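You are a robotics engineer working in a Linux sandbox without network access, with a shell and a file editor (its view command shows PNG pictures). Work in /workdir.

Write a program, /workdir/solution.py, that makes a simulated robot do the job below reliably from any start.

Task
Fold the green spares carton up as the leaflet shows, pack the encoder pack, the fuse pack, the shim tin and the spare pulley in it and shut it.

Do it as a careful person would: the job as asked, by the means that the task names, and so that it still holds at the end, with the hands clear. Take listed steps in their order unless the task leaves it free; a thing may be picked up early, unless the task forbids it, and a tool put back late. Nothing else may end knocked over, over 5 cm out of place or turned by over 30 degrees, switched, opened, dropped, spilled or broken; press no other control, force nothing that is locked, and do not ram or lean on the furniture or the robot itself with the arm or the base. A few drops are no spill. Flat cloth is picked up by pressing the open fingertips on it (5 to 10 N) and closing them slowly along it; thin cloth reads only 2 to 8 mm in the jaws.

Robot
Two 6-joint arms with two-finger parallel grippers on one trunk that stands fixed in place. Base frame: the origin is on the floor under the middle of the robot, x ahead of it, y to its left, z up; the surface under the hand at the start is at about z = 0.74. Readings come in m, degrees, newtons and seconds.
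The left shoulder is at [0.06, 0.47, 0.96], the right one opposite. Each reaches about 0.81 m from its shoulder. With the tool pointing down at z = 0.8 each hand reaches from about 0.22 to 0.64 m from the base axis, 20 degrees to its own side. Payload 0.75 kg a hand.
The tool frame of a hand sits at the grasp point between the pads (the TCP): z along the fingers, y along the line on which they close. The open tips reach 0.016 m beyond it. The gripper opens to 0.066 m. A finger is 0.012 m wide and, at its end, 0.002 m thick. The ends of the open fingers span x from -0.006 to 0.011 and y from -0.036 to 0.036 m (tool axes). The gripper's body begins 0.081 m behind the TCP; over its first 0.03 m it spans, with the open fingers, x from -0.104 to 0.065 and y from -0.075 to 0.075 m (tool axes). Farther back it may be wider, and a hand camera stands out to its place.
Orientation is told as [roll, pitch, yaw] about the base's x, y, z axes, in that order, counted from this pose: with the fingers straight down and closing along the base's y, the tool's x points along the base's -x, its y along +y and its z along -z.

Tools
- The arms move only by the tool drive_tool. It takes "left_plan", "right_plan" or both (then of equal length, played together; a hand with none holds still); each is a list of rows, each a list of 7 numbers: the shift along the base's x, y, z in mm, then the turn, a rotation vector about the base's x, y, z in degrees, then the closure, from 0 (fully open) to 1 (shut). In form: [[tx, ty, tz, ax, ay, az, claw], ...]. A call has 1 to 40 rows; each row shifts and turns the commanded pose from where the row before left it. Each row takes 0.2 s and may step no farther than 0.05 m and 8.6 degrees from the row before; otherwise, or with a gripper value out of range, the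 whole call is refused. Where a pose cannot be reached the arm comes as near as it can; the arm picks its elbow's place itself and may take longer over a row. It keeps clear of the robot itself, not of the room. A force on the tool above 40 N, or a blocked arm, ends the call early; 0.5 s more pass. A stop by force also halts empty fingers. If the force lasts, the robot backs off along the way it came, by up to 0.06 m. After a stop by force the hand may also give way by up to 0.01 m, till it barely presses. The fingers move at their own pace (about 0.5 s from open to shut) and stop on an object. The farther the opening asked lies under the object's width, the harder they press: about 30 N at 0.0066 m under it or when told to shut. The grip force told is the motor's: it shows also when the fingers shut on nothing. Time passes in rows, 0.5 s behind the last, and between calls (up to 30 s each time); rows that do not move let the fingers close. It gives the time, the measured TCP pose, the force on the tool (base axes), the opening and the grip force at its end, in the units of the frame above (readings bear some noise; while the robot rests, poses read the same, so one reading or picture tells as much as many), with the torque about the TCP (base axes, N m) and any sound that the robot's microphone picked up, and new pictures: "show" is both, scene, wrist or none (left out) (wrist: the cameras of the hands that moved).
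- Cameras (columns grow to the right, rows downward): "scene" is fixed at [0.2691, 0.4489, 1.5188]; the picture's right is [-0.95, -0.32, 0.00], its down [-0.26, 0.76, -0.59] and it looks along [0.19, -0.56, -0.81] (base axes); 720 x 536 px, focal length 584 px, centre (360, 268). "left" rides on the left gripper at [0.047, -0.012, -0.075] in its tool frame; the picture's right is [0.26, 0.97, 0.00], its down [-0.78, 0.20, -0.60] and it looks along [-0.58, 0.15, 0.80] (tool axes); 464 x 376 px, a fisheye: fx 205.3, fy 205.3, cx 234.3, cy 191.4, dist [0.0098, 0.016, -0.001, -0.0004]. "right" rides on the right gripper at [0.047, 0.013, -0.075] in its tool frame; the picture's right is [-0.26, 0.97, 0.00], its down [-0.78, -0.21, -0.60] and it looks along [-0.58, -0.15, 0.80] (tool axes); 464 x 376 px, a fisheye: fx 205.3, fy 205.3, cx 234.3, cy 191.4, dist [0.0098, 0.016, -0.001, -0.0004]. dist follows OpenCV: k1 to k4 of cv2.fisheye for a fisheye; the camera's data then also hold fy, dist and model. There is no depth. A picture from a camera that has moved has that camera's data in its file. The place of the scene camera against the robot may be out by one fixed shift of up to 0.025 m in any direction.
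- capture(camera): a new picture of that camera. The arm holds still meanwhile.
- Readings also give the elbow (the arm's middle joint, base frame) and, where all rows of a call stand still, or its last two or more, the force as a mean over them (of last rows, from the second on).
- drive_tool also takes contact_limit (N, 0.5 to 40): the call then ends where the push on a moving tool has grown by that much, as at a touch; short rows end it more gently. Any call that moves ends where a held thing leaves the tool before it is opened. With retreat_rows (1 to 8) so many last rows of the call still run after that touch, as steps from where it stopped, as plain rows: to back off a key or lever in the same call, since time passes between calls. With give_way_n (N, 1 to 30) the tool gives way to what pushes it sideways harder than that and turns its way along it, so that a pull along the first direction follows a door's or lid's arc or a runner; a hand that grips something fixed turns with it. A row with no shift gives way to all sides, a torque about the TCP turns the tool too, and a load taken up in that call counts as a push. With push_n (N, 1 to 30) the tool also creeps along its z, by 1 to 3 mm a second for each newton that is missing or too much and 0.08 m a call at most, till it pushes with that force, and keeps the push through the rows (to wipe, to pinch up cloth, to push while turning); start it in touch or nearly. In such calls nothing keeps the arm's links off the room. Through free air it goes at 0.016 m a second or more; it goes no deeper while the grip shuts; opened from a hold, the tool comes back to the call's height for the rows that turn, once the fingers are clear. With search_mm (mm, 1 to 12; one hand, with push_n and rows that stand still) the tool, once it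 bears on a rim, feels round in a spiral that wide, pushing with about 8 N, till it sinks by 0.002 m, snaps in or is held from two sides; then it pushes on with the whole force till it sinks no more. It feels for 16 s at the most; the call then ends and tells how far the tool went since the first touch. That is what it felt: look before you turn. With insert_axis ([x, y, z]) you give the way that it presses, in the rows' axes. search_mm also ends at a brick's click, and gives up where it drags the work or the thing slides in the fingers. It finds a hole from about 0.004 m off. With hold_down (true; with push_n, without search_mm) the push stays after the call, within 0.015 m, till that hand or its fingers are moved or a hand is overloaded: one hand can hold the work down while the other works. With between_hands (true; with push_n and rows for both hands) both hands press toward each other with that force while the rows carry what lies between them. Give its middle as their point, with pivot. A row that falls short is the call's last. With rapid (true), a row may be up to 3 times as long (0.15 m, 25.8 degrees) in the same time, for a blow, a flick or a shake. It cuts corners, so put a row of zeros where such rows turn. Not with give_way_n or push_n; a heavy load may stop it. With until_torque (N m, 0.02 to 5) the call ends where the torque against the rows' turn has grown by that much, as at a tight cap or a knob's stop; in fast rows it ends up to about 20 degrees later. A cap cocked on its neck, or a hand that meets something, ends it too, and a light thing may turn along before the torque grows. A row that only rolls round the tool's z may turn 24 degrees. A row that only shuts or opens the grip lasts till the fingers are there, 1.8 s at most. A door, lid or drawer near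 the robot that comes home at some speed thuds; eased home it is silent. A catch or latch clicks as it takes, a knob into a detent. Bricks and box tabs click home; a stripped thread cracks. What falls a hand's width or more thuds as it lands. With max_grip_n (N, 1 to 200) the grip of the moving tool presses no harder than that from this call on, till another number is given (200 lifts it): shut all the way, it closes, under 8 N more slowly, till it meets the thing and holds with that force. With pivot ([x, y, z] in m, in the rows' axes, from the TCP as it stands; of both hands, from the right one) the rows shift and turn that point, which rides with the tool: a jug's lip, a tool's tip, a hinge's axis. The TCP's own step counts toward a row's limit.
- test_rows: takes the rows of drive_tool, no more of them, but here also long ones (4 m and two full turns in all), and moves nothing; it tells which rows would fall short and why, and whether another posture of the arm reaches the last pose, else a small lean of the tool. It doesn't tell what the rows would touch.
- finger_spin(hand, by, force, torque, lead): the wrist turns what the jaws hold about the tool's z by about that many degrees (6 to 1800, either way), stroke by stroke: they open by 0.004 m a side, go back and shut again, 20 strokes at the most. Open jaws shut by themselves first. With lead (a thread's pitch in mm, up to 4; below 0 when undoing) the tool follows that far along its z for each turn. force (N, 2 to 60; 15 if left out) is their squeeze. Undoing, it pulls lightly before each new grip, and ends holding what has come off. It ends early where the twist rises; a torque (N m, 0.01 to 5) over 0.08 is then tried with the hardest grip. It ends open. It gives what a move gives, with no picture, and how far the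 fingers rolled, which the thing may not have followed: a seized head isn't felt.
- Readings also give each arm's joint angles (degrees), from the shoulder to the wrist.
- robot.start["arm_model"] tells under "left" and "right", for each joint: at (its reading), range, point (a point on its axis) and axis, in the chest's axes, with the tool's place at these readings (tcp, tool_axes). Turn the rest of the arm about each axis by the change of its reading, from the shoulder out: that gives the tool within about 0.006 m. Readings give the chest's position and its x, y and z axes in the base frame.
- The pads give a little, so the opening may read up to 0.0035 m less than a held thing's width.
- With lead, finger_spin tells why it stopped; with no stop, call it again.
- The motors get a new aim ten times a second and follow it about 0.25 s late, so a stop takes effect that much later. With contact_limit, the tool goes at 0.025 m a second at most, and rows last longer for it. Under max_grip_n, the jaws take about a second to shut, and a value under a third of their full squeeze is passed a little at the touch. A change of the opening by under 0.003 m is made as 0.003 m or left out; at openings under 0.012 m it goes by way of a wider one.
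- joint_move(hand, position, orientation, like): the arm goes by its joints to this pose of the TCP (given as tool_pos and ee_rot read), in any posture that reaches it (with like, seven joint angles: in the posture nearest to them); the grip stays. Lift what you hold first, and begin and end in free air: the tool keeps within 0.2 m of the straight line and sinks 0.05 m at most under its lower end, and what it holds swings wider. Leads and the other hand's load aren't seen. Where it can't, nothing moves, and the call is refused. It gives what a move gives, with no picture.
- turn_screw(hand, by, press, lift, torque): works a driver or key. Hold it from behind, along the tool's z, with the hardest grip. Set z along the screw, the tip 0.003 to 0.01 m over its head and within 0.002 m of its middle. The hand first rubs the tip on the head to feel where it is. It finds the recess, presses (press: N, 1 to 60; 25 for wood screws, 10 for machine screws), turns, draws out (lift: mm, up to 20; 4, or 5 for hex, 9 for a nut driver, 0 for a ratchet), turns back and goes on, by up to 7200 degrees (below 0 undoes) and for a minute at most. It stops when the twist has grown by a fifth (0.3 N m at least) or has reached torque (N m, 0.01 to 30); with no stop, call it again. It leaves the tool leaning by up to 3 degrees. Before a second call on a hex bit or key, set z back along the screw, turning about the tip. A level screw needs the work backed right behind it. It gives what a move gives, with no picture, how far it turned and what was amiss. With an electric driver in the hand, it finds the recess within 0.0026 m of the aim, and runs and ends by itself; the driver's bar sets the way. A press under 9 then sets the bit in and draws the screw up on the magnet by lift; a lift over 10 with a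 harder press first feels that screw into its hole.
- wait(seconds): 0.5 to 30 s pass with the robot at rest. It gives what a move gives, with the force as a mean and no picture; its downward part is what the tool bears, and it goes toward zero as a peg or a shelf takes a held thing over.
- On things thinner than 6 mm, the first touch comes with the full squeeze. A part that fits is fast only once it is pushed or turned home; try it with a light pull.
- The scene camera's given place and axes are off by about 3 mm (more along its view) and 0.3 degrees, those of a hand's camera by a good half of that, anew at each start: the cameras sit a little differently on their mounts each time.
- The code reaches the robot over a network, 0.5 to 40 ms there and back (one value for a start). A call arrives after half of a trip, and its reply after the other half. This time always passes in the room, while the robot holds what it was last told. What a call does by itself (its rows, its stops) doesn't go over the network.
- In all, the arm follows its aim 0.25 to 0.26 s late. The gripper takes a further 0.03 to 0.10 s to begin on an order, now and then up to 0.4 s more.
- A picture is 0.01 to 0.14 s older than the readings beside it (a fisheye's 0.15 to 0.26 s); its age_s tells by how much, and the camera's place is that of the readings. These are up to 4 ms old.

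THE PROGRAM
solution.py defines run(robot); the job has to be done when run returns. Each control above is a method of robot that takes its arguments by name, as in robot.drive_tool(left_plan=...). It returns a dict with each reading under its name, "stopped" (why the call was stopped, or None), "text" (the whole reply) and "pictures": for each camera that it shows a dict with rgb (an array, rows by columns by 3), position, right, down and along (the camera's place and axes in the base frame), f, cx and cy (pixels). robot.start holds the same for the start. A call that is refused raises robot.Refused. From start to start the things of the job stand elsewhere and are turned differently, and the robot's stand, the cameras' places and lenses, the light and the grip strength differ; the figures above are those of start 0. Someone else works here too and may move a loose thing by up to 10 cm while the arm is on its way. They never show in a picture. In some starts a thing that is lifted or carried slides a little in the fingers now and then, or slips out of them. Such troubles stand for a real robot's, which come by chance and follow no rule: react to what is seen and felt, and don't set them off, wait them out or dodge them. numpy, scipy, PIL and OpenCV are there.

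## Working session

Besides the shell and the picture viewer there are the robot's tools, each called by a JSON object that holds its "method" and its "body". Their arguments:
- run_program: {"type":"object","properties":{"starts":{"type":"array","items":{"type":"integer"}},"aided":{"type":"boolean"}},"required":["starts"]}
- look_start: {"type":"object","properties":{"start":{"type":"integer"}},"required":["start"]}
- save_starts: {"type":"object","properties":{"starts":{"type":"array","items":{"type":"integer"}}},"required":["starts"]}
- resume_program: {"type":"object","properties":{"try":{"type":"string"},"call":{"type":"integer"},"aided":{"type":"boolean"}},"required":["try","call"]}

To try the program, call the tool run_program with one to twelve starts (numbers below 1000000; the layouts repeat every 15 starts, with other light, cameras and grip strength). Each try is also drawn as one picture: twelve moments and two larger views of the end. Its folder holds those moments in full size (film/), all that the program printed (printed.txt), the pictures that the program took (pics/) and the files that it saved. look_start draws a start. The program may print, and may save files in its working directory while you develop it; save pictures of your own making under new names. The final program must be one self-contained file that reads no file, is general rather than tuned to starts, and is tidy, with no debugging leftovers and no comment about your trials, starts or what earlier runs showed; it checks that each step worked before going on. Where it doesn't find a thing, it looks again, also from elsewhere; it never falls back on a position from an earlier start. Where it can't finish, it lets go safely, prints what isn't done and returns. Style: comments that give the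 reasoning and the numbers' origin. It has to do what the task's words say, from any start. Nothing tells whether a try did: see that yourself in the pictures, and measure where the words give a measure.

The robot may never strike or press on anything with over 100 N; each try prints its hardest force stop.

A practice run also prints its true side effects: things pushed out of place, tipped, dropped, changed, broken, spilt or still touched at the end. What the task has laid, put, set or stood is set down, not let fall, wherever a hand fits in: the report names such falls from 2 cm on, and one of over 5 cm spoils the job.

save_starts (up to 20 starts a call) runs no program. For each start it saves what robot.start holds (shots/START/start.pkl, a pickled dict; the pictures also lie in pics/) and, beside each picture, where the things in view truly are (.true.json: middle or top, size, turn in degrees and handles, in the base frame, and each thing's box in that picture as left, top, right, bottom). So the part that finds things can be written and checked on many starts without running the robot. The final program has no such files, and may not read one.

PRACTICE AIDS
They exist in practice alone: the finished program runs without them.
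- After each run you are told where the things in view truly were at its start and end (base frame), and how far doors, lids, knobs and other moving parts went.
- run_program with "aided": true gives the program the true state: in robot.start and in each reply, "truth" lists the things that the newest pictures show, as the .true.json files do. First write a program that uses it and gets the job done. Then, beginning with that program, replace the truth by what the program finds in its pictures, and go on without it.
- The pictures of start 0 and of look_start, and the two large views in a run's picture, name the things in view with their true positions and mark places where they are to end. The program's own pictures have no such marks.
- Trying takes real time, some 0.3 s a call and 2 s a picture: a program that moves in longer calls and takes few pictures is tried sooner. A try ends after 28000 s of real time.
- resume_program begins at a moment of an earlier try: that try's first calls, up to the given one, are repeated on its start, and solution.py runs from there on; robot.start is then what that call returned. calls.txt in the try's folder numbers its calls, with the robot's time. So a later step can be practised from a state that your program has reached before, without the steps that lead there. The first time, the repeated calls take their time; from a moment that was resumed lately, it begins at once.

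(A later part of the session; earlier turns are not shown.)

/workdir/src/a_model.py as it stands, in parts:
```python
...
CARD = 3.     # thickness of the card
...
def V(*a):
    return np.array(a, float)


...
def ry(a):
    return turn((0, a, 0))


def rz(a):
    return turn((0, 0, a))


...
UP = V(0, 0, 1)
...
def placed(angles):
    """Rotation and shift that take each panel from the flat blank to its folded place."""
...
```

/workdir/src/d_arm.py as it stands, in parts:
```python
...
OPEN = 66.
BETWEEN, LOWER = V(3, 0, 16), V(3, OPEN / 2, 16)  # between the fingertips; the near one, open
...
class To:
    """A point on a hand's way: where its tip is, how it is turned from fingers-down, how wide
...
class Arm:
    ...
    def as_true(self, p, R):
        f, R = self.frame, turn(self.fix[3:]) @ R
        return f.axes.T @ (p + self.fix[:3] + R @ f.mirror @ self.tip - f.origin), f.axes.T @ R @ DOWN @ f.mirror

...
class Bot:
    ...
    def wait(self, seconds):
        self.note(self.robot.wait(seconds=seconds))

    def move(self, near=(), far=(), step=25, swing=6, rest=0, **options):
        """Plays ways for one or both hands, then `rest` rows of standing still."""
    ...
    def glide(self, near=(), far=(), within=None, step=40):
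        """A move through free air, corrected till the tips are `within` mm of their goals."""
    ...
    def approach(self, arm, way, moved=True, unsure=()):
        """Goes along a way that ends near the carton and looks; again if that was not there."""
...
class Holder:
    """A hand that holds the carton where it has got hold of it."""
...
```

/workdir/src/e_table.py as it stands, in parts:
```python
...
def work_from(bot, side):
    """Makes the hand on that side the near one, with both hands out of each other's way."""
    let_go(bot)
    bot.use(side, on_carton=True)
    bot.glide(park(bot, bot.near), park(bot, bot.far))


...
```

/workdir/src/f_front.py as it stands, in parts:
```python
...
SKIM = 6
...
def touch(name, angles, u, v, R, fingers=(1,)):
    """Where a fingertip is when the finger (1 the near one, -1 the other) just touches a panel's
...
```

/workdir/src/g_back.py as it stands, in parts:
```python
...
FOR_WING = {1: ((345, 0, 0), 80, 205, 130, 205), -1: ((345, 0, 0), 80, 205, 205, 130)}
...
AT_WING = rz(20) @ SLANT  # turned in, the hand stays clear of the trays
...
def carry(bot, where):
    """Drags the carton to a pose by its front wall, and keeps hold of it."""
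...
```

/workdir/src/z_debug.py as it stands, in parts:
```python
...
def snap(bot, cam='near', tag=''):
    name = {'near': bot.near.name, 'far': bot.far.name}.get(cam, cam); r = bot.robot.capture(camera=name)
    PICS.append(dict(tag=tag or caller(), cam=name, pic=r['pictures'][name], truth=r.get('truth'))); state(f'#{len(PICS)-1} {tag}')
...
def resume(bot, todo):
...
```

```bash
cd /workdir; cat src/h_shut.py src/i_run.py
```

```text
# ---------------------------------------------------------------- packing and shutting

# Each spare's place (u, v) in the order of packing. They leave room for the fingers, and for
# the tuck and the wings, which come down outside ROOM (least u, most u, most |v|).
SPOTS = {'encoder pack': (-10, 46), 'fuse pack': (25, -47), 'shim tin': (33, 3), 'spare pulley': (-18, -9)}
ROOM = -45, 58, 80
OVER_WALLS = GRASP_HEIGHT + 58


def in_carton(bot, pose):
    """A pose on the table as seen from the carton."""
    return V(*(pose[:2] - bot.carton.pose[:2]) @ rz(bot.carton.pose[2])[:2, :2], pose[2] - bot.carton.pose[2])


def fits(name, pose, margin=0):
    rim = footprint(pose, ITEMS[name], margin)
    return rim[:, 0].min() > ROOM[0] and rim[:, 0].max() < ROOM[1] and abs(rim[:, 1]).max() < ROOM[2]


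def free_spot(bot, name):
    """The item's own spot, or the nearest one that the items already packed leave free."""
    others = [footprint(pose, ITEMS[other]).astype('f4') for other, pose in bot.table.packed.items()]

    def cost(spot):
        fingers = np.add(spot, np.outer((1, -1), (0, ITEMS[name][1] / 2 + 6)))
        rim = np.r_[footprint(V(*spot, 0), ITEMS[name]), fingers, [spot]]
        gap = min((-cv2.pointPolygonTest(other, tuple(p), True) for other in others for p in rim), default=4)
        return norm(np.subtract(spot, SPOTS[name])) + 30 * max(0, 4 - gap)

    return min((spot for spot in product(range(-22, 37, 2), range(-52, 53, 2)) if fits(name, V(*spot, 0), 3)), key=cost)


def pack(bot, name):
    bring(bot, TO_PACK)
    seen = bot.table.items[name]
    if not fits(name, in_carton(bot, seen)):  # else it has slipped out just over its place
        seen = put_in(bot, name)
    if not fits(name, in_carton(bot, seen), -3):
        raise Trouble(f'the {name} lies in the way of the lid')
    bot.table.packed[name] = in_carton(bot, seen)
    del bot.table.items[name]


def put_in(bot, name):
    """Sets an item in the carton. Returns where it is seen to lie then."""
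    grasp = pick_up(bot, name, to_pack=True)
    if grasp.lean != PACKING_LEAN or grasp.width > ITEMS[name][1]:
        lay_aside(bot, grasp)
        grasp = pick_up(bot, name, to_pack=True)
    arm, lean, spot = grasp.arm, grasp.lean, free_spot(bot, name)
    bot.glide(**bot.way(arm, [over(bot.table.items[name], CARRIED, grasp.yaw, lean)]), step=15)
    bot.use(1, on_carton=True)
    beside = (0, 165 * arm.side)
    bot.glide(**bot.way(arm, [over(beside, CARRIED, 0, lean), over(beside, OVER_WALLS, 0, lean)]), step=22)
    check_held(grasp)
    bot.approach(arm, [over(spot, OVER_WALLS, 0, lean)])
    set_down(bot, grasp, spot, 0, CARD, 6)
    lookout = over((spot[0] - 8, 0), 80, 0, lean, OPEN)  # from farther back, a fingertip covers the item
    bot.glide(**bot.way(arm, [over(spot, 70, 0, lean), lookout]))
    view = bot.look(arm)
    seen = find_item(view, colours(view), name, bot.carton.pose, 100, CARD)
    if seen is None:
        raise Trouble(f'the {name} is not to be seen in the carton')
    return seen


def behind_lid(angle, u, force=0, back_wall=90):
    """The shut fingers on the lid's back, at u of the blank; `angle` is the sum of its two creases."""
    R, back_wall = HANGING @ rx(-38), min(angle, back_wall)
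    at, on = touch('lid', dict(FLAPS, **{'back wall': back_wall, 'lid': angle - back_wall}), u, 0, R, (1, -1))
    return To(at, R, 0, force * on)


def lid_slope(bot):
    return bot.carton.angles['back wall'] + bot.carton.angles['lid']


def get_behind_lid(bot):
    """Returns the lid's slope."""
    def behind(back, up, width=0):
        to = behind_lid(lid_slope(bot), 198, back_wall=bot.carton.angles['back wall'])
        return To(to.at + (back, 0, up), to.R, width)

    bot.near.tip = BETWEEN
    known = bot.carton.angles
    unsure = {name: (max(0, known[name] - 18), known[name] + 18) for name in ('back wall', 'lid')}
    bot.approach(bot.near, [behind(55, 60, OPEN), behind(50, 40, OPEN)], unsure=unsure)
    bot.glide([behind(45, 35), behind(18, 3)], step=20)
    return lid_slope(bot)


def crease_lid(bot):
    """Bending the lid's crease would tip the carton over, so its front wall is pinched for the
    first 45 degrees, from aside, out of the flaps' way."""
    bring(bot, TO_SHUT)
    grip_front(bot, 55, -40)
    start = get_behind_lid(bot)
    bot.move([behind_lid(a, 198, 1.5) for a in np.r_[start:88:8, 88]], step=12)
    bot.servo([behind_lid(a, 196, 3) for a in (95, 105, 115, 125, 135)])
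    bot.wait(DWELL)
    bot.move([behind_lid(a, 196) for a in range(125, 60, -10)], step=12)
    bot.holder, out = None, bot.far.at + 45 * bot.far.as_true(*bot.far.goal)[1][:, 2]
    bot.move(far=[To(width=20), To(), To(out)], step=10)
    bot.glide([To(bot.near.at + (30, 0, 25))])
    bot.carton.angles.update({'back wall': 54, 'lid': 24})


def on_lid(angle, force=0):
    """Near the crease the push cannot tip the carton, and is hard enough to hold it."""
    return behind_lid(angle, np.interp(angle, (80, 110), (190, 163)), force)


AT_FRONT = HANGING @ rx(40)        # the far hand, leaning out of the tuck's swing
AJAR = {'back wall': 52, 'lid': 54}  # where the lid springs back to if the tuck does not hold it


def swing_lid_over(bot):
    """The far hand stands before the carton against the push. The tuck ends 30 mm over the wall."""
    start = get_behind_lid(bot)
    bot.far.tip = BETWEEN
    bot.approach(bot.far, [To((-100, 0, 120), AT_FRONT, OPEN), To((-85, 0, 80))], moved=False)
    bot.glide(far=[To((-80, 0, 70), width=0), To((-72, 0, 38))], step=20)
    bot.move(far=[To((-65, 0, 38))], step=5)
    bot.holder = Holder(bot.far, 0, 10)
    bot.servo([on_lid(a, np.interp(a, (80, 110, 130), (0.5, 3, 5))) for a in np.r_[min(start, 110):143:8, 147]])
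    bot.holder = None
    bot.move(far=[To((-78, 0, 40))], step=6)


def under_tuck(slope, u):
    """The far tip at u, 6 mm lower than the tuck's end, which catches on a finger from 20 mm up.
    It stays over the wall, or the lid would wedge it there."""
    Q, t = placed({'back wall': 90, 'lid': slope - 90})['lid']
    crease = Q @ V(218, 0, CARD / 2) + t
    return V(u, 0, max(53, crease[2] - np.sqrt(35 ** 2 - min(crease[0] - u - 3, 28) ** 2) - 6))


class Tucking:
    """Left alone, the tuck would land on the front wall. So the far fingers, leaning so that their
    face is upright, push its end in and guide it down. The near hand counts from where it was when
    the lid was measured, and has to stay over the lid's arc, or it takes the carton along."""

    def __init__(self, bot):
        self.bot, near = bot, bot.near
        bot.glide(far=[To((-92, 0, 60)), To((-95, 0, 92), HANGING @ rx(27), OPEN)])
        bot.carton.angles.update({'back wall': 90, 'lid': 59})
        bot.look(bot.far, unsure={'lid': (46, 72), 'tuck': (8, 68)})
        self.start = lid_slope(bot)
        self.goal, self.at = (at - on_lid(self.start).at for at in (near.as_true(*near.goal)[0], near.at))
        self.force, self.extra, self.more = near.force, np.zeros(3), np.zeros(3)
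        bot.carton.angles.update(AJAR)

    def slope(self):
        """The near hand is some 55 mm from the lid's crease, so a millimetre down is 1.05 degrees."""
        return self.start + 1.05 * ((on_lid(self.start).at + self.at) - self.bot.near.at)[2]

    def step(self, slope, press, u, push):
        """Moves both hands; the near one takes the far one's push. Returns the far one's goal."""
        near, face = self.bot.near, under_tuck((slope + self.slope()) / 2, u)
        self.bot.far.set_out()
        self.bot.move([To(on_lid(slope).at + self.goal, force=self.force + self.extra - (0.8 * push, 0, press))],
                      [To(face, force=self.more + (push, 0, 0))], step=5)
        self.extra += near.sway(on_lid(self.slope()).at + self.at)
        return face

    def push_in(self, end):
        self.bot.glide(far=[To(width=0), To(), To(under_tuck(self.start, -88)), To(under_tuck(self.start, -77))],
                       within=2, step=15)
        for u, push in (-70, 0), (-65, 1), (-60, 2.5), (end - 5, 4), (end, 4), (end, 4):
            self.more = self.bot.far.make_up(self.more, self.step(self.start, 0, u, push), (1, 1, 0))

    def lid_goes_down(self, u):
        """On the wall's top the tuck would stop it at 162 degrees. Past that, the fingers make way."""
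        press = 0
        while press < 14 and (before := self.slope()) < 174:
            self.step(before + 6, press, u - max(0, before - 166), 4)
            press += 4 * (self.slope() < before + 2)
        return self.slope() > 167


def tuck_in(bot):
    """If the tuck still meets the wall, the lid is let up again and the fingers push farther."""
    swing_lid_over(bot)
    for u in (-48, -45, -42):  # the wall's inner face is at -53
        hands = Tucking(bot)
        hands.push_in(u)
        if hands.lid_goes_down(u - 1):
            break
        hands.step(hands.start, 0, u - 1, 4)
        hands.step(hands.start, 0, -80, 0)
    else:
        raise Trouble('the tuck does not go behind the front wall')
    bot.move([on_lid(177, 6)], [To(bot.far.at + (-9, 0, 3)), To((-78, 0, 56))], step=4)


def shut_lid(bot):
    if lid_slope(bot) < 165:
        bring(bot, TO_SHUT)
        tuck_in(bot)
    else:  # the tuck is in already
        bot.near.tip = BETWEEN
        bot.approach(bot.near, [To(on_lid(180).at + up * UP, on_lid(180).R, OPEN) for up in (70, 45)])
        bot.glide([To(on_lid(180).at + 20 * UP, width=0), To(), To()], within=2)
    bot.near.set_out(-5 * UP)
    bot.move([on_lid(180, 6), on_lid(185, 10)], step=4, rest=2)
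    bot.wait(DWELL)
    bot.move([on_lid(182), To(on_lid(180).at + 25 * UP)], step=4)
    bot.carton.angles.update({'back wall': 88, 'lid': 90, 'tuck': 90})
    bot.glide([To((110, 0, 120), width=OPEN)], [To((-120, 0, 90), AT_FRONT, OPEN)])
    bot.wait(DWELL)
    bot.look(bot.far, unsure={'lid': (30, 96)})
    if lid_slope(bot) < 165:
        bot.carton.angles.update(AJAR, tuck=68)
    if lid_slope(bot) < 177:  # of 180: its front edge is then over 6 mm up
        raise Trouble('the lid has not stayed shut')


# ---------------------------------------------------------------- the job

TRIES = 4

# What each step does, the side of the hand that does it, how, and the creases it may leave anywhere.
# The order is the leaflet's, but wings and tuck are creased just before the back wall goes right
# up: only the table can back the lid against that push.
Step = namedtuple('Step', 'what side do creases')
STEPS = [
    Step('clear a place', 0, make_room, []),
    Step('slide the blank there', 0, lay_out, []),
    Step('fold the right side up', -1, fold_side, SIDES),
    Step('fold the left side up', 1, fold_side, SIDES + ['left front ear', 'left back ear']),
    Step('fold the left front ear in', 1, fold_front_ear, ['left side', 'left front ear']),
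    Step('fold the right front ear in', -1, fold_front_ear, ['right side', 'right front ear']),
    Step('fold the front wall up', -1, raise_front_wall, ['front wall']),
    Step('roll the inner wall in and lock it', -1, lock_front, ['front wall', 'wall top', 'inner wall']),
    Step('fold the right back ear in', -1, fold_back_ear, ['right back ear']),
    Step('fold the left back ear in', 1, fold_back_ear, ['left back ear']),
    Step('fold the left wing', 1, fold_wing, ['back wall', 'left wing']),
    Step('fold the right wing', -1, fold_wing, ['back wall', 'right wing']),
    Step('fold the tuck', 1, fold_tuck, ['back wall', 'tuck']),
    Step('fold the back wall up', 1, raise_back_wall, ['back wall']),
    *(Step(f'pack the {name}', 1, partial(pack, name=name), []) for name in SPOTS),
    Step('crease the lid', 1, crease_lid, ['back wall', 'lid']),
    Step('shut the lid', 1, shut_lid, ['back wall', 'lid']),
]


def put_back(bot, grasp):
    """Returns an item that is still in the fingers to where it was taken from."""
    arm, pose = grasp.arm, bot.table.items[grasp.name]
    bot.use(1)
    bot.glide(**bot.way(arm, [To((*arm.at[:2], OVER_WALLS)), over(pose, OVER_WALLS, grasp.yaw, grasp.lean)]), step=15)
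    set_down(bot, grasp, pose, grasp.yaw, 0, 18)


def clear_hands(bot):
    """Takes all force off, lets go and draws each hand back along its fingers."""
    bot.holder = None
    for arm in bot.arms:
        arm.settle()
    with suppress(Trouble):
        bot.move([To()], [To()])
    for arm in (bot.near, bot.far):
        if arm.load and is_held(arm.load):
            with suppress(Trouble):
                put_back(bot, arm.load)
        arm.load, width = None, min(OPEN, arm.opening + 14 * (arm.opening > 3))
        with suppress(Trouble):
            bot.move(**bot.way(arm, [To(width=width), To(), To(arm.at + 70 * arm.as_true(*arm.goal)[1][:, 2])]),
                     step=10, max_grip_n=200)


def attempt(bot, step):
    """Does a step. If it goes wrong, the hands draw back, look at everything anew and try again."""
    for tried in range(TRIES):
        try:
            if tried:
                clear_hands(bot)
                least = -45 if 'ear' in step.what else 0  # only the ears ever bend backward
                survey(bot, set(ITEMS) - set(bot.table.packed), dict.fromkeys(step.creases, (least, 105)))
            if step.side:
                work_from(bot, step.side)
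            step.do(bot)
            return True
        except (Trouble, ValueError) as trouble:  # the latter from a fit with nothing to go on
            print(f'Trying to {step.what}: {trouble}')
    return False


def run(robot):
    bot = Bot(robot)
    done = len(list(takewhile(partial(attempt, bot), STEPS)))
    if done < len(STEPS):
        clear_hands(bot)
        print('Not done:', '; '.join(step.what for step in STEPS[done:]))
    else:
        print('The carton is folded, packed and shut.')
    with suppress(Trouble):
        if bot.place is not None:
            work_from(bot, 1)
```

```bash
cd /workdir; cat src/[a-y]_*.py > solution.py; python3 -m py_compile solution.py; cp solution.py dev/final_v2.py; ls start0/pics
```

```text
000_left.json
000_left.png
000_right.json
000_right.png
000_scene.json
000_scene.png
```

View /workdir/start0/pics/000_scene.png

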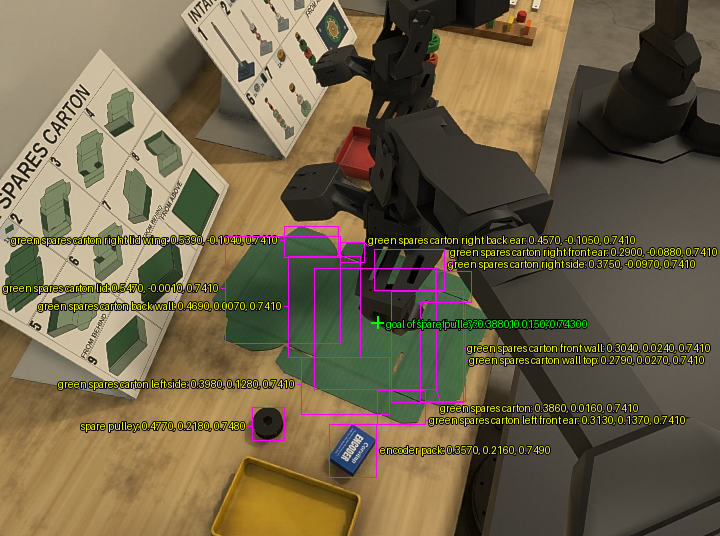

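```bash
cd /workdir; cat dev/m.sh; cat dev/o.sh; sed -n 1,161p src/z_debug.py | head -170
```

```text
#!/bin/bash
# dev build: src + debug + main given as text or file
cd /workdir; cat src/[a-y]_*.py src/z_debug.py > solution.py; if [ -f "dev/$1" ]; then cat dev/$1 >> solution.py; else echo -e "def main(bot):\n    $1" >> solution.py; fi; python3 -m py_compile solution.py
#!/bin/bash
# o.sh RUNGLOB [regex] [from-regex]
cd /workdir; for d in $(ls -d runs/$1* | grep -E "^runs/${1%\$}$( [[ $1 =~ start[0-9]+$ ]] && echo \$)"); do echo "== $d"; sed -n "/${3:-.}/,\$p" $d/out.txt | grep -E "${2:-.}" | sed 's/ f(0,0,0)//g; s/-0\b\([,)]\)/0\1/g' | cut -c1-${W:-260}; done

# ================================================================ DEV ONLY
import pickle, glob, time, traceback
from scipy.spatial import cKDTree
np.set_printoptions(precision=1, suppress=True, linewidth=250)
NEAR = 8
OUT, PICS, TRUTH, NEW, CALLS = [], [], {}, set(), [0]
def log(*a): OUT.append(' '.join(str(x) for x in a))
def fmt(a): return '(' + ','.join(f'{x:.0f}' for x in a) + ')'
def fm1(a): return '(' + ','.join(f'{x:.1f}' for x in a) + ')'
def short(n): return ''.join(w[0] for w in n.split())
TN = {'ls':'left side','rs':'right side','lfe':'left front ear','rfe':'right front ear','lbe':'left back ear','rbe':'right back ear','fw':'front wall','wt':'wall top','iw':'inner wall','bw':'back wall','l':'lid','llw':'left wing','rlw':'right wing','lf':'tuck'}
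def true_carton():
    t = TRUTH.get('c')
    if not t: return None
    c = Carton((t['centre'][0]*1000, t['centre'][1]*1000, t['yaw']+90))
    for n, v in TRUTH.items():
        if n.startswith('c ') and 'moves' in v: c.angles[TN.get(short(n[2:]), 'tuck')] = v['now']
    return c
class Spy:
    def __init__(s, r): s.r = r; s.start = r.start; s.Refused = r.Refused; s.last = r.start; s.take(r.start)
    def take(s, r):
        if 'left_tool_pos' in r: s.last = r
        if r.get('pictures'): NEW.clear()
        for t in r.get('truth') or []:
            n = t['name'].replace('green spares carton', 'c'); TRUTH[n] = t; NEW.add(n)
        return r
    def __getattr__(s, n):
        def call(**k):
            CALLS[0] += 1; return s.take(getattr(s.r, n)(**k))
        return call
def box(x, y, z, d=8): return np.stack(np.meshgrid(*[np.linspace(a, b, int((b-a)/d)+2) for a, b in (x, y, z)]), -1).reshape(-1, 3)
BODY = np.vstack([box((-15,25),(-75,75),(-105,-78),12), box((-105,-60),(-22,22),(-140,-90),14), box((-60,-15),(-15,15),(-135,-105),14), box((35,66),(-28,28),(-105,-72),12), box((-30,35),(-36,36),(-215,-105),18)])
def hand_points(w):
    return np.vstack([[(x, g*(w/2+y), 16-d) for d in np.arange(0,80,6) for x in np.linspace(-1.5-.305*d, 8.2+.206*d, 3) for y in (.07*d, 2+min(.412*d,30)) for g in (1,-1)], BODY])
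_y, _x = np.nonzero(LABELS[::8, ::8] >= 0); CI = LABELS[::8, ::8][_y, _x]; CP = np.c_[_x*4.-180, _y*4.-150, np.full(len(_x), 1.5)]
def caller():
    st = [f for f in traceback.extract_stack()[:-1] if f.name not in ('move','glide','_move','_glide','caller','servo','_view','view','look','_look','steer','approach','check_fold','transfer','_servo')]
    return f'{st[-1].name}:{st[-1].lineno}'
_m, _v = Bot.move, Bot.view
def _move(s, near=(), far=(), step=25, swing=6, rest=0, **o):
    P = {a: a.path(w, step, swing) for a, w in ((s.near, near), (s.far, far)) if w}; worst = {}; n = max(map(len, P.values()))
    if s.carton: Rc, tc = s.carton.panels(); tree = cKDTree(np.einsum('nij,nj->ni', Rc[CI], CP) + tc[CI])
    for k in sorted(set(list(range(0, n, 2)) + [n-1])):
        W = []
        for a in s.arms:
            if a in P: pt = P[a][min(k, len(P[a])-1)]; (p, R), w = a.as_read(*pt[:2]), pt[2]
            else: (p, R), w = a.pose, a.width
            G = hand_points(w); X = p + a.fix[:3] + G @ (turn(a.fix[3:]) @ R).T; W.append(X); b = G[:, 2] < -66
            if a in P:
                d = {'table': X[b, 2].min()-748, 'platform': np.maximum(X[:, 0]-175, X[:, 2]-832).min()}
                if s.carton: d['carton'] = tree.query(X[b], distance_upper_bound=15)[0].min()
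                for m, x in d.items(): worst[a.name[0]+'-'+m] = min(worst.get(a.name[0]+'-'+m, 99), x)
        worst['hands'] = min(worst.get('hands', 99), cKDTree(W[0]).query(W[1], distance_upper_bound=20)[0].min()-5)
    bad = {m: round(x) for m, x in worst.items() if x < NEAR}; text = ''
    try: _m(s, near, far, step, swing, rest, **o); text = s.robot.last['text']
    except Stopped as e: text = 'STOP ' + str(e); raise
    finally:
        r = s.robot.last; t = f"[{r['t']:.0f}] {caller()}"
        for a in P: t += f" {a.name[0].upper()}{fmt(a.at)} e{fm1(a.at-a.as_true(*a.goal)[0])} f{fmt(a.force)} F{fmt(a.frame.axes.T@np.array(r[a.name+'_force']))} w{a.opening:.0f}/{r[a.name+'_gripper_force']:.0f}"
        ex = [l.replace('approached as far as the arm can','')[:170] for l in text.split('\n') if l and not l.startswith(('t:','left_','right_','chest','left joints allow','right joints allow','stops so'))]
        log(t, *ex, f'!!NEAR {bad}' if bad else '')
def _view(s, arm):
    v = _v(s, arm)
    for p in PICS[:-2]:
        if 'view' in p: p['fix'] = p.pop('view').fix
    PICS.append(dict(tag=caller(), cam=arm.name, pic=v.picture, tcp=v.tcp, R=arm.pose[1], mount=v.mount, guess=v.guess, width=arm.opening, carton=s.carton and (s.carton.pose.copy(), dict(s.carton.angles)), truth=[TRUTH[n] for n in NEW if n in TRUTH], view=v))
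    return v
Bot.move, Bot.view = _move, _view
def state(tag, est=None):
    c = true_carton()
    if c is None or 'c' not in NEW: log('   >>', tag, est and fmt(est.pose), est and ' '.join(f'{short(n)}={a:.0f}' for n, a in est.angles.items() if abs(a) > 1)); return
    log('   >>', tag, 'true', fmt(c.pose), 'est', est and fm1(est.pose-c.pose), f"tilt {TRUTH['c']['tilt']}" if TRUTH['c']['tilt'] else '',
        ' '.join(f'{k}={c.angles[n]:.0f}' + (f'~{est.angles[n]:.0f}' if est and abs(est.angles[n]-c.angles[n]) > 3.5 else '') for k, n in TN.items() if (abs(c.angles[n]) > 2.5 and not (c.angles['inner wall'] > 80 and abs(c.angles[n] - 90) < 3 and k in 'ls rs lfe rfe fw wt iw'.split())) or (est and abs(est.angles[n] - c.angles[n]) > 3.5)))
def snap(bot, cam='near', tag=''):
    name = {'near': bot.near.name, 'far': bot.far.name}.get(cam, cam); r = bot.robot.capture(camera=name)
    PICS.append(dict(tag=tag or caller(), cam=name, pic=r['pictures'][name], truth=r.get('truth'))); state(f'#{len(PICS)-1} {tag}')
def mark(bot, name):
    bot.wait(0.5); st = {k: v for k, v in bot.__dict__.items() if k not in ('robot', 'arms', 'near', 'far')}
    arms = [{k: v for k, v in a.__dict__.items() if k != 'frame'} for a in bot.arms]; c = st.pop('carton'); st['table'] = st['table'].__dict__
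    st['holder'] = bot.holder and {k: v for k, v in bot.holder.__dict__.items() if k != 'arm'}
    for d in arms: d['lag'] = d['lag'].__dict__
    pickle.dump((st, arms, c and (c.pose, c.angles), TRUTH, CALLS[0]), open(f'mark_{name}.pkl', 'wb')); log('MARK', name, 'call', CALLS[0], 't', bot.robot.last['t'])
def load(bot, run, name):
    st, arms, c, T, CALLS[0] = pickle.load(open(glob.glob(f'/workdir/runs/{run}' + '*' * (run[-1] != '/'))[0] + f'/mark_{name}.pkl', 'rb'))
    bot.table.__dict__.update(st.pop('table')); h = st.pop('holder')
    for a, d in zip(bot.arms, arms): a.lag.__dict__.update(d.pop('lag'))
    bot.__dict__.update(st); bot.carton = c and Carton(*c); TRUTH.update(T)
    for a, d in zip(bot.arms, arms): a.__dict__.update(d)
    bot.use(bot.side, bot.on_carton); bot.place = V(*bot.place[:2], 0)
    if h: bot.holder = Holder(bot.far, 1, 6); bot.holder.__dict__.update(h)
def run(robot):
    t0, c0 = time.time(), time.process_time(); bot = Bot(Spy(robot))
    try: main(bot)
    except Trouble as e: log('FAIL', e, traceback.extract_tb(e.__traceback__)[-1].lineno)
    except Exception: log('CRASH', traceback.format_exc())
    finally:
        log(f"END t={bot.robot.last['t']:.0f} calls={CALLS[0]} pics={len(PICS)} real={time.time()-t0:.0f} cpu={time.process_time()-c0:.0f} from {time.strftime('%H:%M:%S', time.gmtime(t0))}")
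        for p in PICS:
            v = p.pop('view', None); p['fix'] = v.fix if v else p.get('fix')
        pickle.dump(PICS, open('log.pkl', 'wb')); open('out.txt', 'w').write('\n'.join(OUT) + '\n')
_mt = match
def match(carton, view, *a):
    r = _mt(carton, view, *a); view.match = max(r[0], getattr(view, 'match', 0)); view.n = getattr(view, 'n', 0) + 1; return r
_ts = Tucking.step
def _tstep(s, *a):
    r = _ts(s, *a)
    if 'tuck' in SNAP: snap(s.bot, 'far', f'{fmt(s.extra)} {fmt(s.more)} {s.slope():.0f}')
    return r
Tucking.step = _tstep
_l = Bot.look
def _look(s, arm, moved=True, unsure=()):
    try: return _l(s, arm, moved, unsure)
    finally:
        v = PICS[-1]['view']; PICS[-1]['args'] = (moved, unsure); c = true_carton(); rel = ''
        if c is not None and 'c' in NEW:
            PICS[-1]['true'] = (c.pose.copy(), dict(c.angles))
        state(f"#{len(PICS)-1} {caller()} {arm.name[0]} m{getattr(v,'match',0):.2f}{'*'*(getattr(v,'n',1)-1)} fix{fm1(v.fix)}", s.carton)
Bot.look = _look
def steps(bot, todo):
    for name, f in todo: f(); mark(bot, name)

SNAP = set()
_s = Bot.servo
def _servo(s, way, extra=(0, 0, 0), axes=(1, 1, 1), again=0, **o):
    who = caller().split(':')[0]
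    if who not in SNAP: return _s(s, way, extra, axes, again, **o)
    for to in way + way[-1:] * again: extra = _s(s, [to], extra, axes, 0, **o); snap(s, 'near', fmt(extra))
    return extra
Bot.servo = _servo
def resume(bot, todo):
    t = bot.robot.start['t']
    if t > 1:
        import re
        for f in sorted(glob.glob('/workdir/runs/*/out.txt'))[::-1]:
            m = [n for n, T in re.findall(r'MARK (\S+) call \d+ t (\S+)', open(f).read()) if abs(float(T) - t) < .06]
            if m and norm(pickle.load(open(f[:-7] + f'mark_{m[0]}.pkl', 'rb'))[1][0]['pose'][0] - bot.arms[0].pose[0]) < 1: break
        else: raise Exception('no mark')
        load(bot, f.split('/')[-2] + '/', m[0]); log('FROM', f, m[0]); todo = todo[[n for n, _ in todo].index(m[0]) + 1:]
    steps(bot, todo)
_w = Bot.wait
def _wait(s, t):
    r = _w(s, t)
    if t > 6 and 'dwell' in SNAP: snap(s, 'near', 'dwell')
    return r
Bot.wait = _wait

def print(*a):
    e = sys.exc_info()[1]
    log('Again', *a, *([f'{f.name}:{f.lineno}' for f in traceback.extract_tb(e.__traceback__)[1:4]] if e else []))
import sys
KEYS = 'aside out side1 side2 ear1 ear2 front locked bear1 bear2 wing1 wing2 tuck back penc pfus pshi pspa crease shut'.split()
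def job(bot, last='shut', skip=(), tries=4):
    global TRIES; TRIES = tries
    def one(key, step):
        if key in skip: return
        if not attempt(bot, step): raise Trouble('gave up: ' + step.what)
        if key == 'aside': log('place', bot.place, bot.table.edge(), {k[:3]: fmt(v) for k, v in bot.table.items.items()})
        if key == 'pspa': log('packed', {k[:3]: fmt(v) for k, v in bot.table.packed.items()})
    resume(bot, [(k, partial(one, k, s)) for k, s in zip(KEYS, STEPS)][:KEYS.index(last) + 1])
    if last == 'shut': snap(bot, 'far', 'end'); bot.wait(30); snap(bot, 'far', 'end+30'); work_from(bot, 1)
```

```bash
cd /workdir; W=210 dev/o.sh 092_start50 ">>|MARK" "MARK bear2" | sed -n 1,42p; grep -h "MARK bear2" runs/092_start*/out.txt; ls -d runs/092*
```

```text
== runs/092_start50
MARK bear2 call 343 t 588.8
   >> #48 grip_front:1723 r m0.75 fix(-0.4,-6.3,-1.7,-2.4,-0.3,2.8) true (404,17,-4) est (-2.2,-2.4,-1.4)  lbe=93 rbe=88
   >> #49 float_lid:1771 l m0.91 fix(-0.9,-1.4,3.2,-0.9,1.5,-0.7) true (350,4,1) est (-1.0,-1.8,-0.1)  lbe=93 rbe=88
   >> #50 float_lid:1787 l m0.92 fix(-0.1,0.5,0.6,-1.1,2.4,-0.6) true (350,2,1) est (-1.3,-0.7,0.1)  lbe=93 rbe=88 bw=-0~9
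   >> #51 fold_flap:1824 l m0.87 fix(-0.7,0.0,1.2,-1.3,2.7,-0.6) true (350,2,1) est (-0.5,-0.3,-0.1)  lbe=93 rbe=88 bw=11
   >> #52 lower_lid:1801 r m0.84 fix(-1.5,-2.1,-4.8,-2.5,-0.7,4.0) true (350,2,1) est (-0.4,-0.4,-0.4)  lbe=93 rbe=88 bw=11
   >> #53 fold_flap:1836 l m0.88 fix(-0.2,2.3,1.5,-0.2,1.8,-0.4) true (351,0,0) est (-1.4,1.4,0.5) tilt 11 lbe=93 rbe=88 bw=11~0 llw=56
   >> #54 fold_wing:1856 l m0.74 fix(0.7,2.0,-1.6,1.0,1.8,-0.8) true (349,0,0) est (-1.3,-2.6,-0.2)  lbe=93 rbe=88 bw=11 llw=99
MARK wing1 call 397 t 688.5
   >> #55 fold_flap:1824 r m0.88 fix(-2.5,-3.3,-1.6,-0.3,0.2,3.3) true (349,0,0) est (2.4,-4.3,-0.7)  lbe=93 rbe=88 bw=11 llw=99
   >> #56 lower_lid:1801 l m0.72 fix(3.1,-3.4,-0.5,1.1,1.7,-1.5) true (349,0,0) est (2.2,-4.1,-0.5)  lbe=93 rbe=88 bw=11 llw=99
   >> #57 fold_flap:1836 r m0.88 fix(-3.6,-5.5,-1.3,-1.4,-0.9,3.2) true (351,1,1) est (0.3,-4.9,-1.3) tilt 11 lbe=93 rbe=88 bw=11~0 llw=99 rlw=51
   >> #58 fold_wing:1856 r m0.89 fix(-0.1,-5.8,-4.1,-2.3,-0.3,3.4) true (349,2,1) est (-0.5,-1.0,-0.6)  lbe=93 rbe=88 bw=11 llw=99 rlw=96
MARK wing2 call 426 t 737.8
   >> #59 grip_front:1723 r m0.77 fix(-0.4,-4.5,-2.8,-2.0,-0.5,3.0) true (349,2,1) est (-2.5,0.9,-1.2)  lbe=93 rbe=88 bw=11 llw=99 rlw=96
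   >> #60 bring:1751 r m0.81 fix(-0.5,-4.7,-0.8,-1.5,0.4,3.0) true (384,-109,91) est (-0.5,0.0,-1.3)  lbe=92 rbe=88 bw=11 llw=99 rlw=96
   >> #61 fold_flap:1824 l m0.87 fix(0.6,0.1,2.7,-1.2,1.1,-0.7) true (384,-109,91) est (-1.2,-0.1,-0.3)  lbe=92 rbe=88 bw=11 llw=99 rlw=96
   >> #62 lower_lid:1801 r m0.88 fix(-1.0,-5.2,-4.9,-1.3,-1.2,4.0) true (384,-109,91) est (-1.2,0.0,-0.4)  lbe=92 rbe=88 bw=11 llw=99 rlw=96
   >> #63 fold_flap:1836 l m0.43*** fix(0.6,-0.3,3.0,-1.3,2.2,-0.8) true (384,-107,91) est (-1.2,-2.0,-0.4) tilt 11 lbe=92 rbe=88 bw=11~0 llw=99 rlw=96 lf=73~60
   >> #64 fold_tuck:1865 l m0.80 fix(1.0,1.0,0.7,1.3,2.5,-0.5) true (384,-108,91) est (-2.3,-2.7,0.0)  lbe=92 rbe=88 bw=11 llw=99 rlw=96 lf=68
MARK tuck call 462 t 806.6
   >> #65 grip_front:1723 r m0.81 fix(-1.5,-5.1,-0.9,-0.8,0.1,3.3) true (384,-108,91) est (-1.4,0.0,-0.9)  lbe=92 rbe=88 bw=11 llw=99 rlw=96 lf=68
   >> #66 raise_back_wall:1880 l m0.92 fix(0.8,-0.1,5.5,-0.4,1.2,-0.8) true (384,-107,91) est (-1.8,-0.1,-0.0)  lbe=92 rbe=88 fw=90~86 iw=93 bw=11 llw=99 rlw=96 lf=68
   >> #67 raise_back_wall:1884 l m0.90 fix(0.2,0.7,2.5,-0.0,1.6,-1.0) true (384,-107,91) est (-0.5,-1.2,-0.1)  lbe=92 rbe=88 fw=90~87 iw=93 bw=11~48 llw=99 rlw=96 lf=67
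MARK back call 478 t 842.3
   >> #68 grip_front:1723 r m0.80 fix(-0.6,-5.0,-1.2,-0.7,0.0,3.2) true (384,-107,91) est (-1.2,0.9,-0.9)  lbe=92 rbe=88 wt=86 bw=47 llw=99 rlw=96 lf=67
   >> #69 bring:1751 r m0.82 fix(-0.6,-4.7,-3.1,-2.3,-0.5,2.9) true (351,1,1) est (-4.1,0.5,-1.1)  lbe=92 rbe=88 wt=85 iw=94~90 bw=46 llw=99 rlw=96 lf=67
   >> #71 put_in:1942 l m0.72 fix(0.4,2.8,0.9,2.1,0.9,-0.5) true (351,1,1) est (-3.1,-5.7,-2.1)  lbe=92 rbe=88 wt=85 iw=94~90 bw=46 llw=99 rlw=96 lf=67
   >> #72 put_in:1946 l m0.90 fix(1.7,0.7,0.1,2.1,1.1,-0.8) true (351,1,1) est (-5.1,-6.9,-1.8)  lbe=92 rbe=88 fw=89~86 wt=86 iw=94~90 bw=46 llw=99 rlw=96 lf=67
MARK penc call 506 t 892.2
   >> #74 put_in:1942 r m0.84 fix(-0.6,-6.5,-2.4,-2.9,-0.0,2.9) true (351,1,1) est (-5.1,-1.2,-1.0)  lbe=92 rbe=88 fw=89~86 wt=86 iw=94~90 bw=46 llw=99 rlw=96 lf=67
   >> #75 put_in:1946 r m0.89 fix(-0.9,-4.1,-1.8,-3.3,-0.2,2.9) true (350,-1,1) est (-3.6,0.7,-0.9)  lbe=92 rbe=88 wt=85 iw=94~90 bw=46 llw=99 rlw=96 lf=67
MARK pfus call 525 t 920.6
   >> #77 put_in:1942 r m0.85 fix(-0.3,-4.3,-2.0,-3.1,-0.1,2.9) true (350,-1,1) est (-4.5,1.2,-0.8)  lbe=92 rbe=88 wt=85 iw=94~90 bw=46 llw=99 rlw=96 lf=67
   >> #78 put_in:1946 r m0.83 fix(-1.0,-3.7,-2.2,-3.2,-0.2,2.8) true (350,-1,0) est (-3.5,0.6,-0.1)  lbe=92 rbe=88~92 wt=85 iw=94~90 bw=46 llw=99 rlw=96 lf=67
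MARK pshi call 542 t 946.8
   >> #80 put_in:1942 l m0.88 fix(1.1,3.2,-0.1,2.1,1.0,-0.5) true (350,-1,0) est (-4.6,-5.2,-0.3)  lbe=92 rbe=88~92 fw=89~86 wt=85 iw=94~90 bw=46 llw=99 rlw=96 lf=67
   >> #81 put_in:1946 l m0.89 fix(0.2,1.7,0.1,2.3,0.6,-0.5) true (350,-1,0) est (-3.5,-6.5,-0.5)  lbe=92 rbe=88~92 wt=85 iw=94~90 bw=46 llw=99 rlw=96 lf=67
MARK pspa call 559 t 975.3
   >> #82 grip_front:1723 r m0.72 fix(-0.6,-5.2,-2.0,-3.0,-0.0,2.6) true (350,-1,0) est (-3.2,-3.3,-1.1)  lbe=92 rbe=88~92 wt=85 iw=94~90 bw=46 llw=99 rlw=96 lf=67
   >> #83 bring:1751 r m0.77 fix(0.4,-4.2,-2.0,-2.4,0.9,2.5) true (384,-27,91) est (-1.1,0.8,-1.4)  lbe=92 rbe=88 wt=84~88 iw=95~90 bw=46 llw=99 rlw=96 lf=67
MARK bear2 call 317 t 555.0
MARK bear2 call 297 t 517.1
MARK bear2 call 301 t 540.8
MARK bear2 call 331 t 569.2
MARK bear2 call 311 t 536.7
MARK bear2 call 343 t 588.8
runs/092_start24
runs/092_start25
runs/092_start29
runs/092_start34
runs/092_start46
runs/092_start50
```

```bash
cd /workdir
cp -r src dev/src_v2
cat > dev/x6.py <<'EOF'
def float2(bot):
    near, far, under = bot.near, bot.far, V(175, 108, SKIM + 1)
    carry(bot, FOR_WING[bot.side])
    near.tip, R = LOWER, far.as_true(*far.goal)[1]
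    bot.move(far=[To(width=20)], rest=1)
    bot.approach(near, [To(under + (-12, 45, 85), AT_WING, OPEN), To(under + (-10, 40, 20))])
    here = far.at
    bot.glide([To(under + (-10, 32, 6))], within=2)
    bot.move(far=[To(here, width=0), To(), To(), To(here + 20 * UP, ry(-5) @ R)], step=10, rest=1)
    bot.move([To(under + (-8, 24, 1)), To(under)], step=10)
    bot.move(far=[To(here, R, force=-6 * UP)], step=10, rest=1)
    bot.holder = Holder(far, 6, 12)

    def push(angle, force):
        by = np.interp(angle, (30, 90), (0, 25))
        R = ry(-by) @ rz(-by) @ AT_WING
        at, on = touch('left wing', {'back wall': angle}, *under[:2], R)
        return To(V(*at[:2], max(at[2], SKIM)), R, force=3 * force * on)

    bot.move([push(a, 1) for a in (8, 16, 26, 38, 50, 62, 74, 84, 93)], step=25)
    snap(bot, 'near', 'top'); snap(bot, 'scene', 'top')
    bot.move([push(a, 0) for a in (80, 65, 50, 38, 26, 14)] + [To(under), To(under + (-10, 35, 6))], step=25)
    bot.glide([To(under + (-10, 40, 20)), To(under + (-60, 40, 80))])
    snap(bot, 'near', 'floats'); snap(bot, 'scene', 'floats')

    def on_top(angle, force=0):
        Q, t = placed({'back wall': angle})['lid']
        return To(Q @ V(160, 80, CARD) + t, AT_WING, force=-force * Q[:, 2])

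    for dwell in (0.5, 10):
        bot.glide([To(on_top(50).at + (0, 60, 0)), on_top(50)])
        bot.move([on_top(a, 1.5) for a in (40, 30, 20, 10, 0)], step=12, rest=1)
        bot.wait(dwell); snap(bot, 'scene', 'down')
        bot.move([on_top(a) for a in (10, 20, 30, 45)], step=12)
        bot.glide([To(under + (-60, 40, 80))])
        snap(bot, 'near', 'floats'); snap(bot, 'scene', 'floats')
    bot.wait(10); snap(bot, 'scene', 'later')

def main(bot):
    resume(bot, [('bear2', None)])
    work_from(bot, 1)
    float2(bot)
EOF
dev/m.sh x6.py
```

```text
(no output)
```

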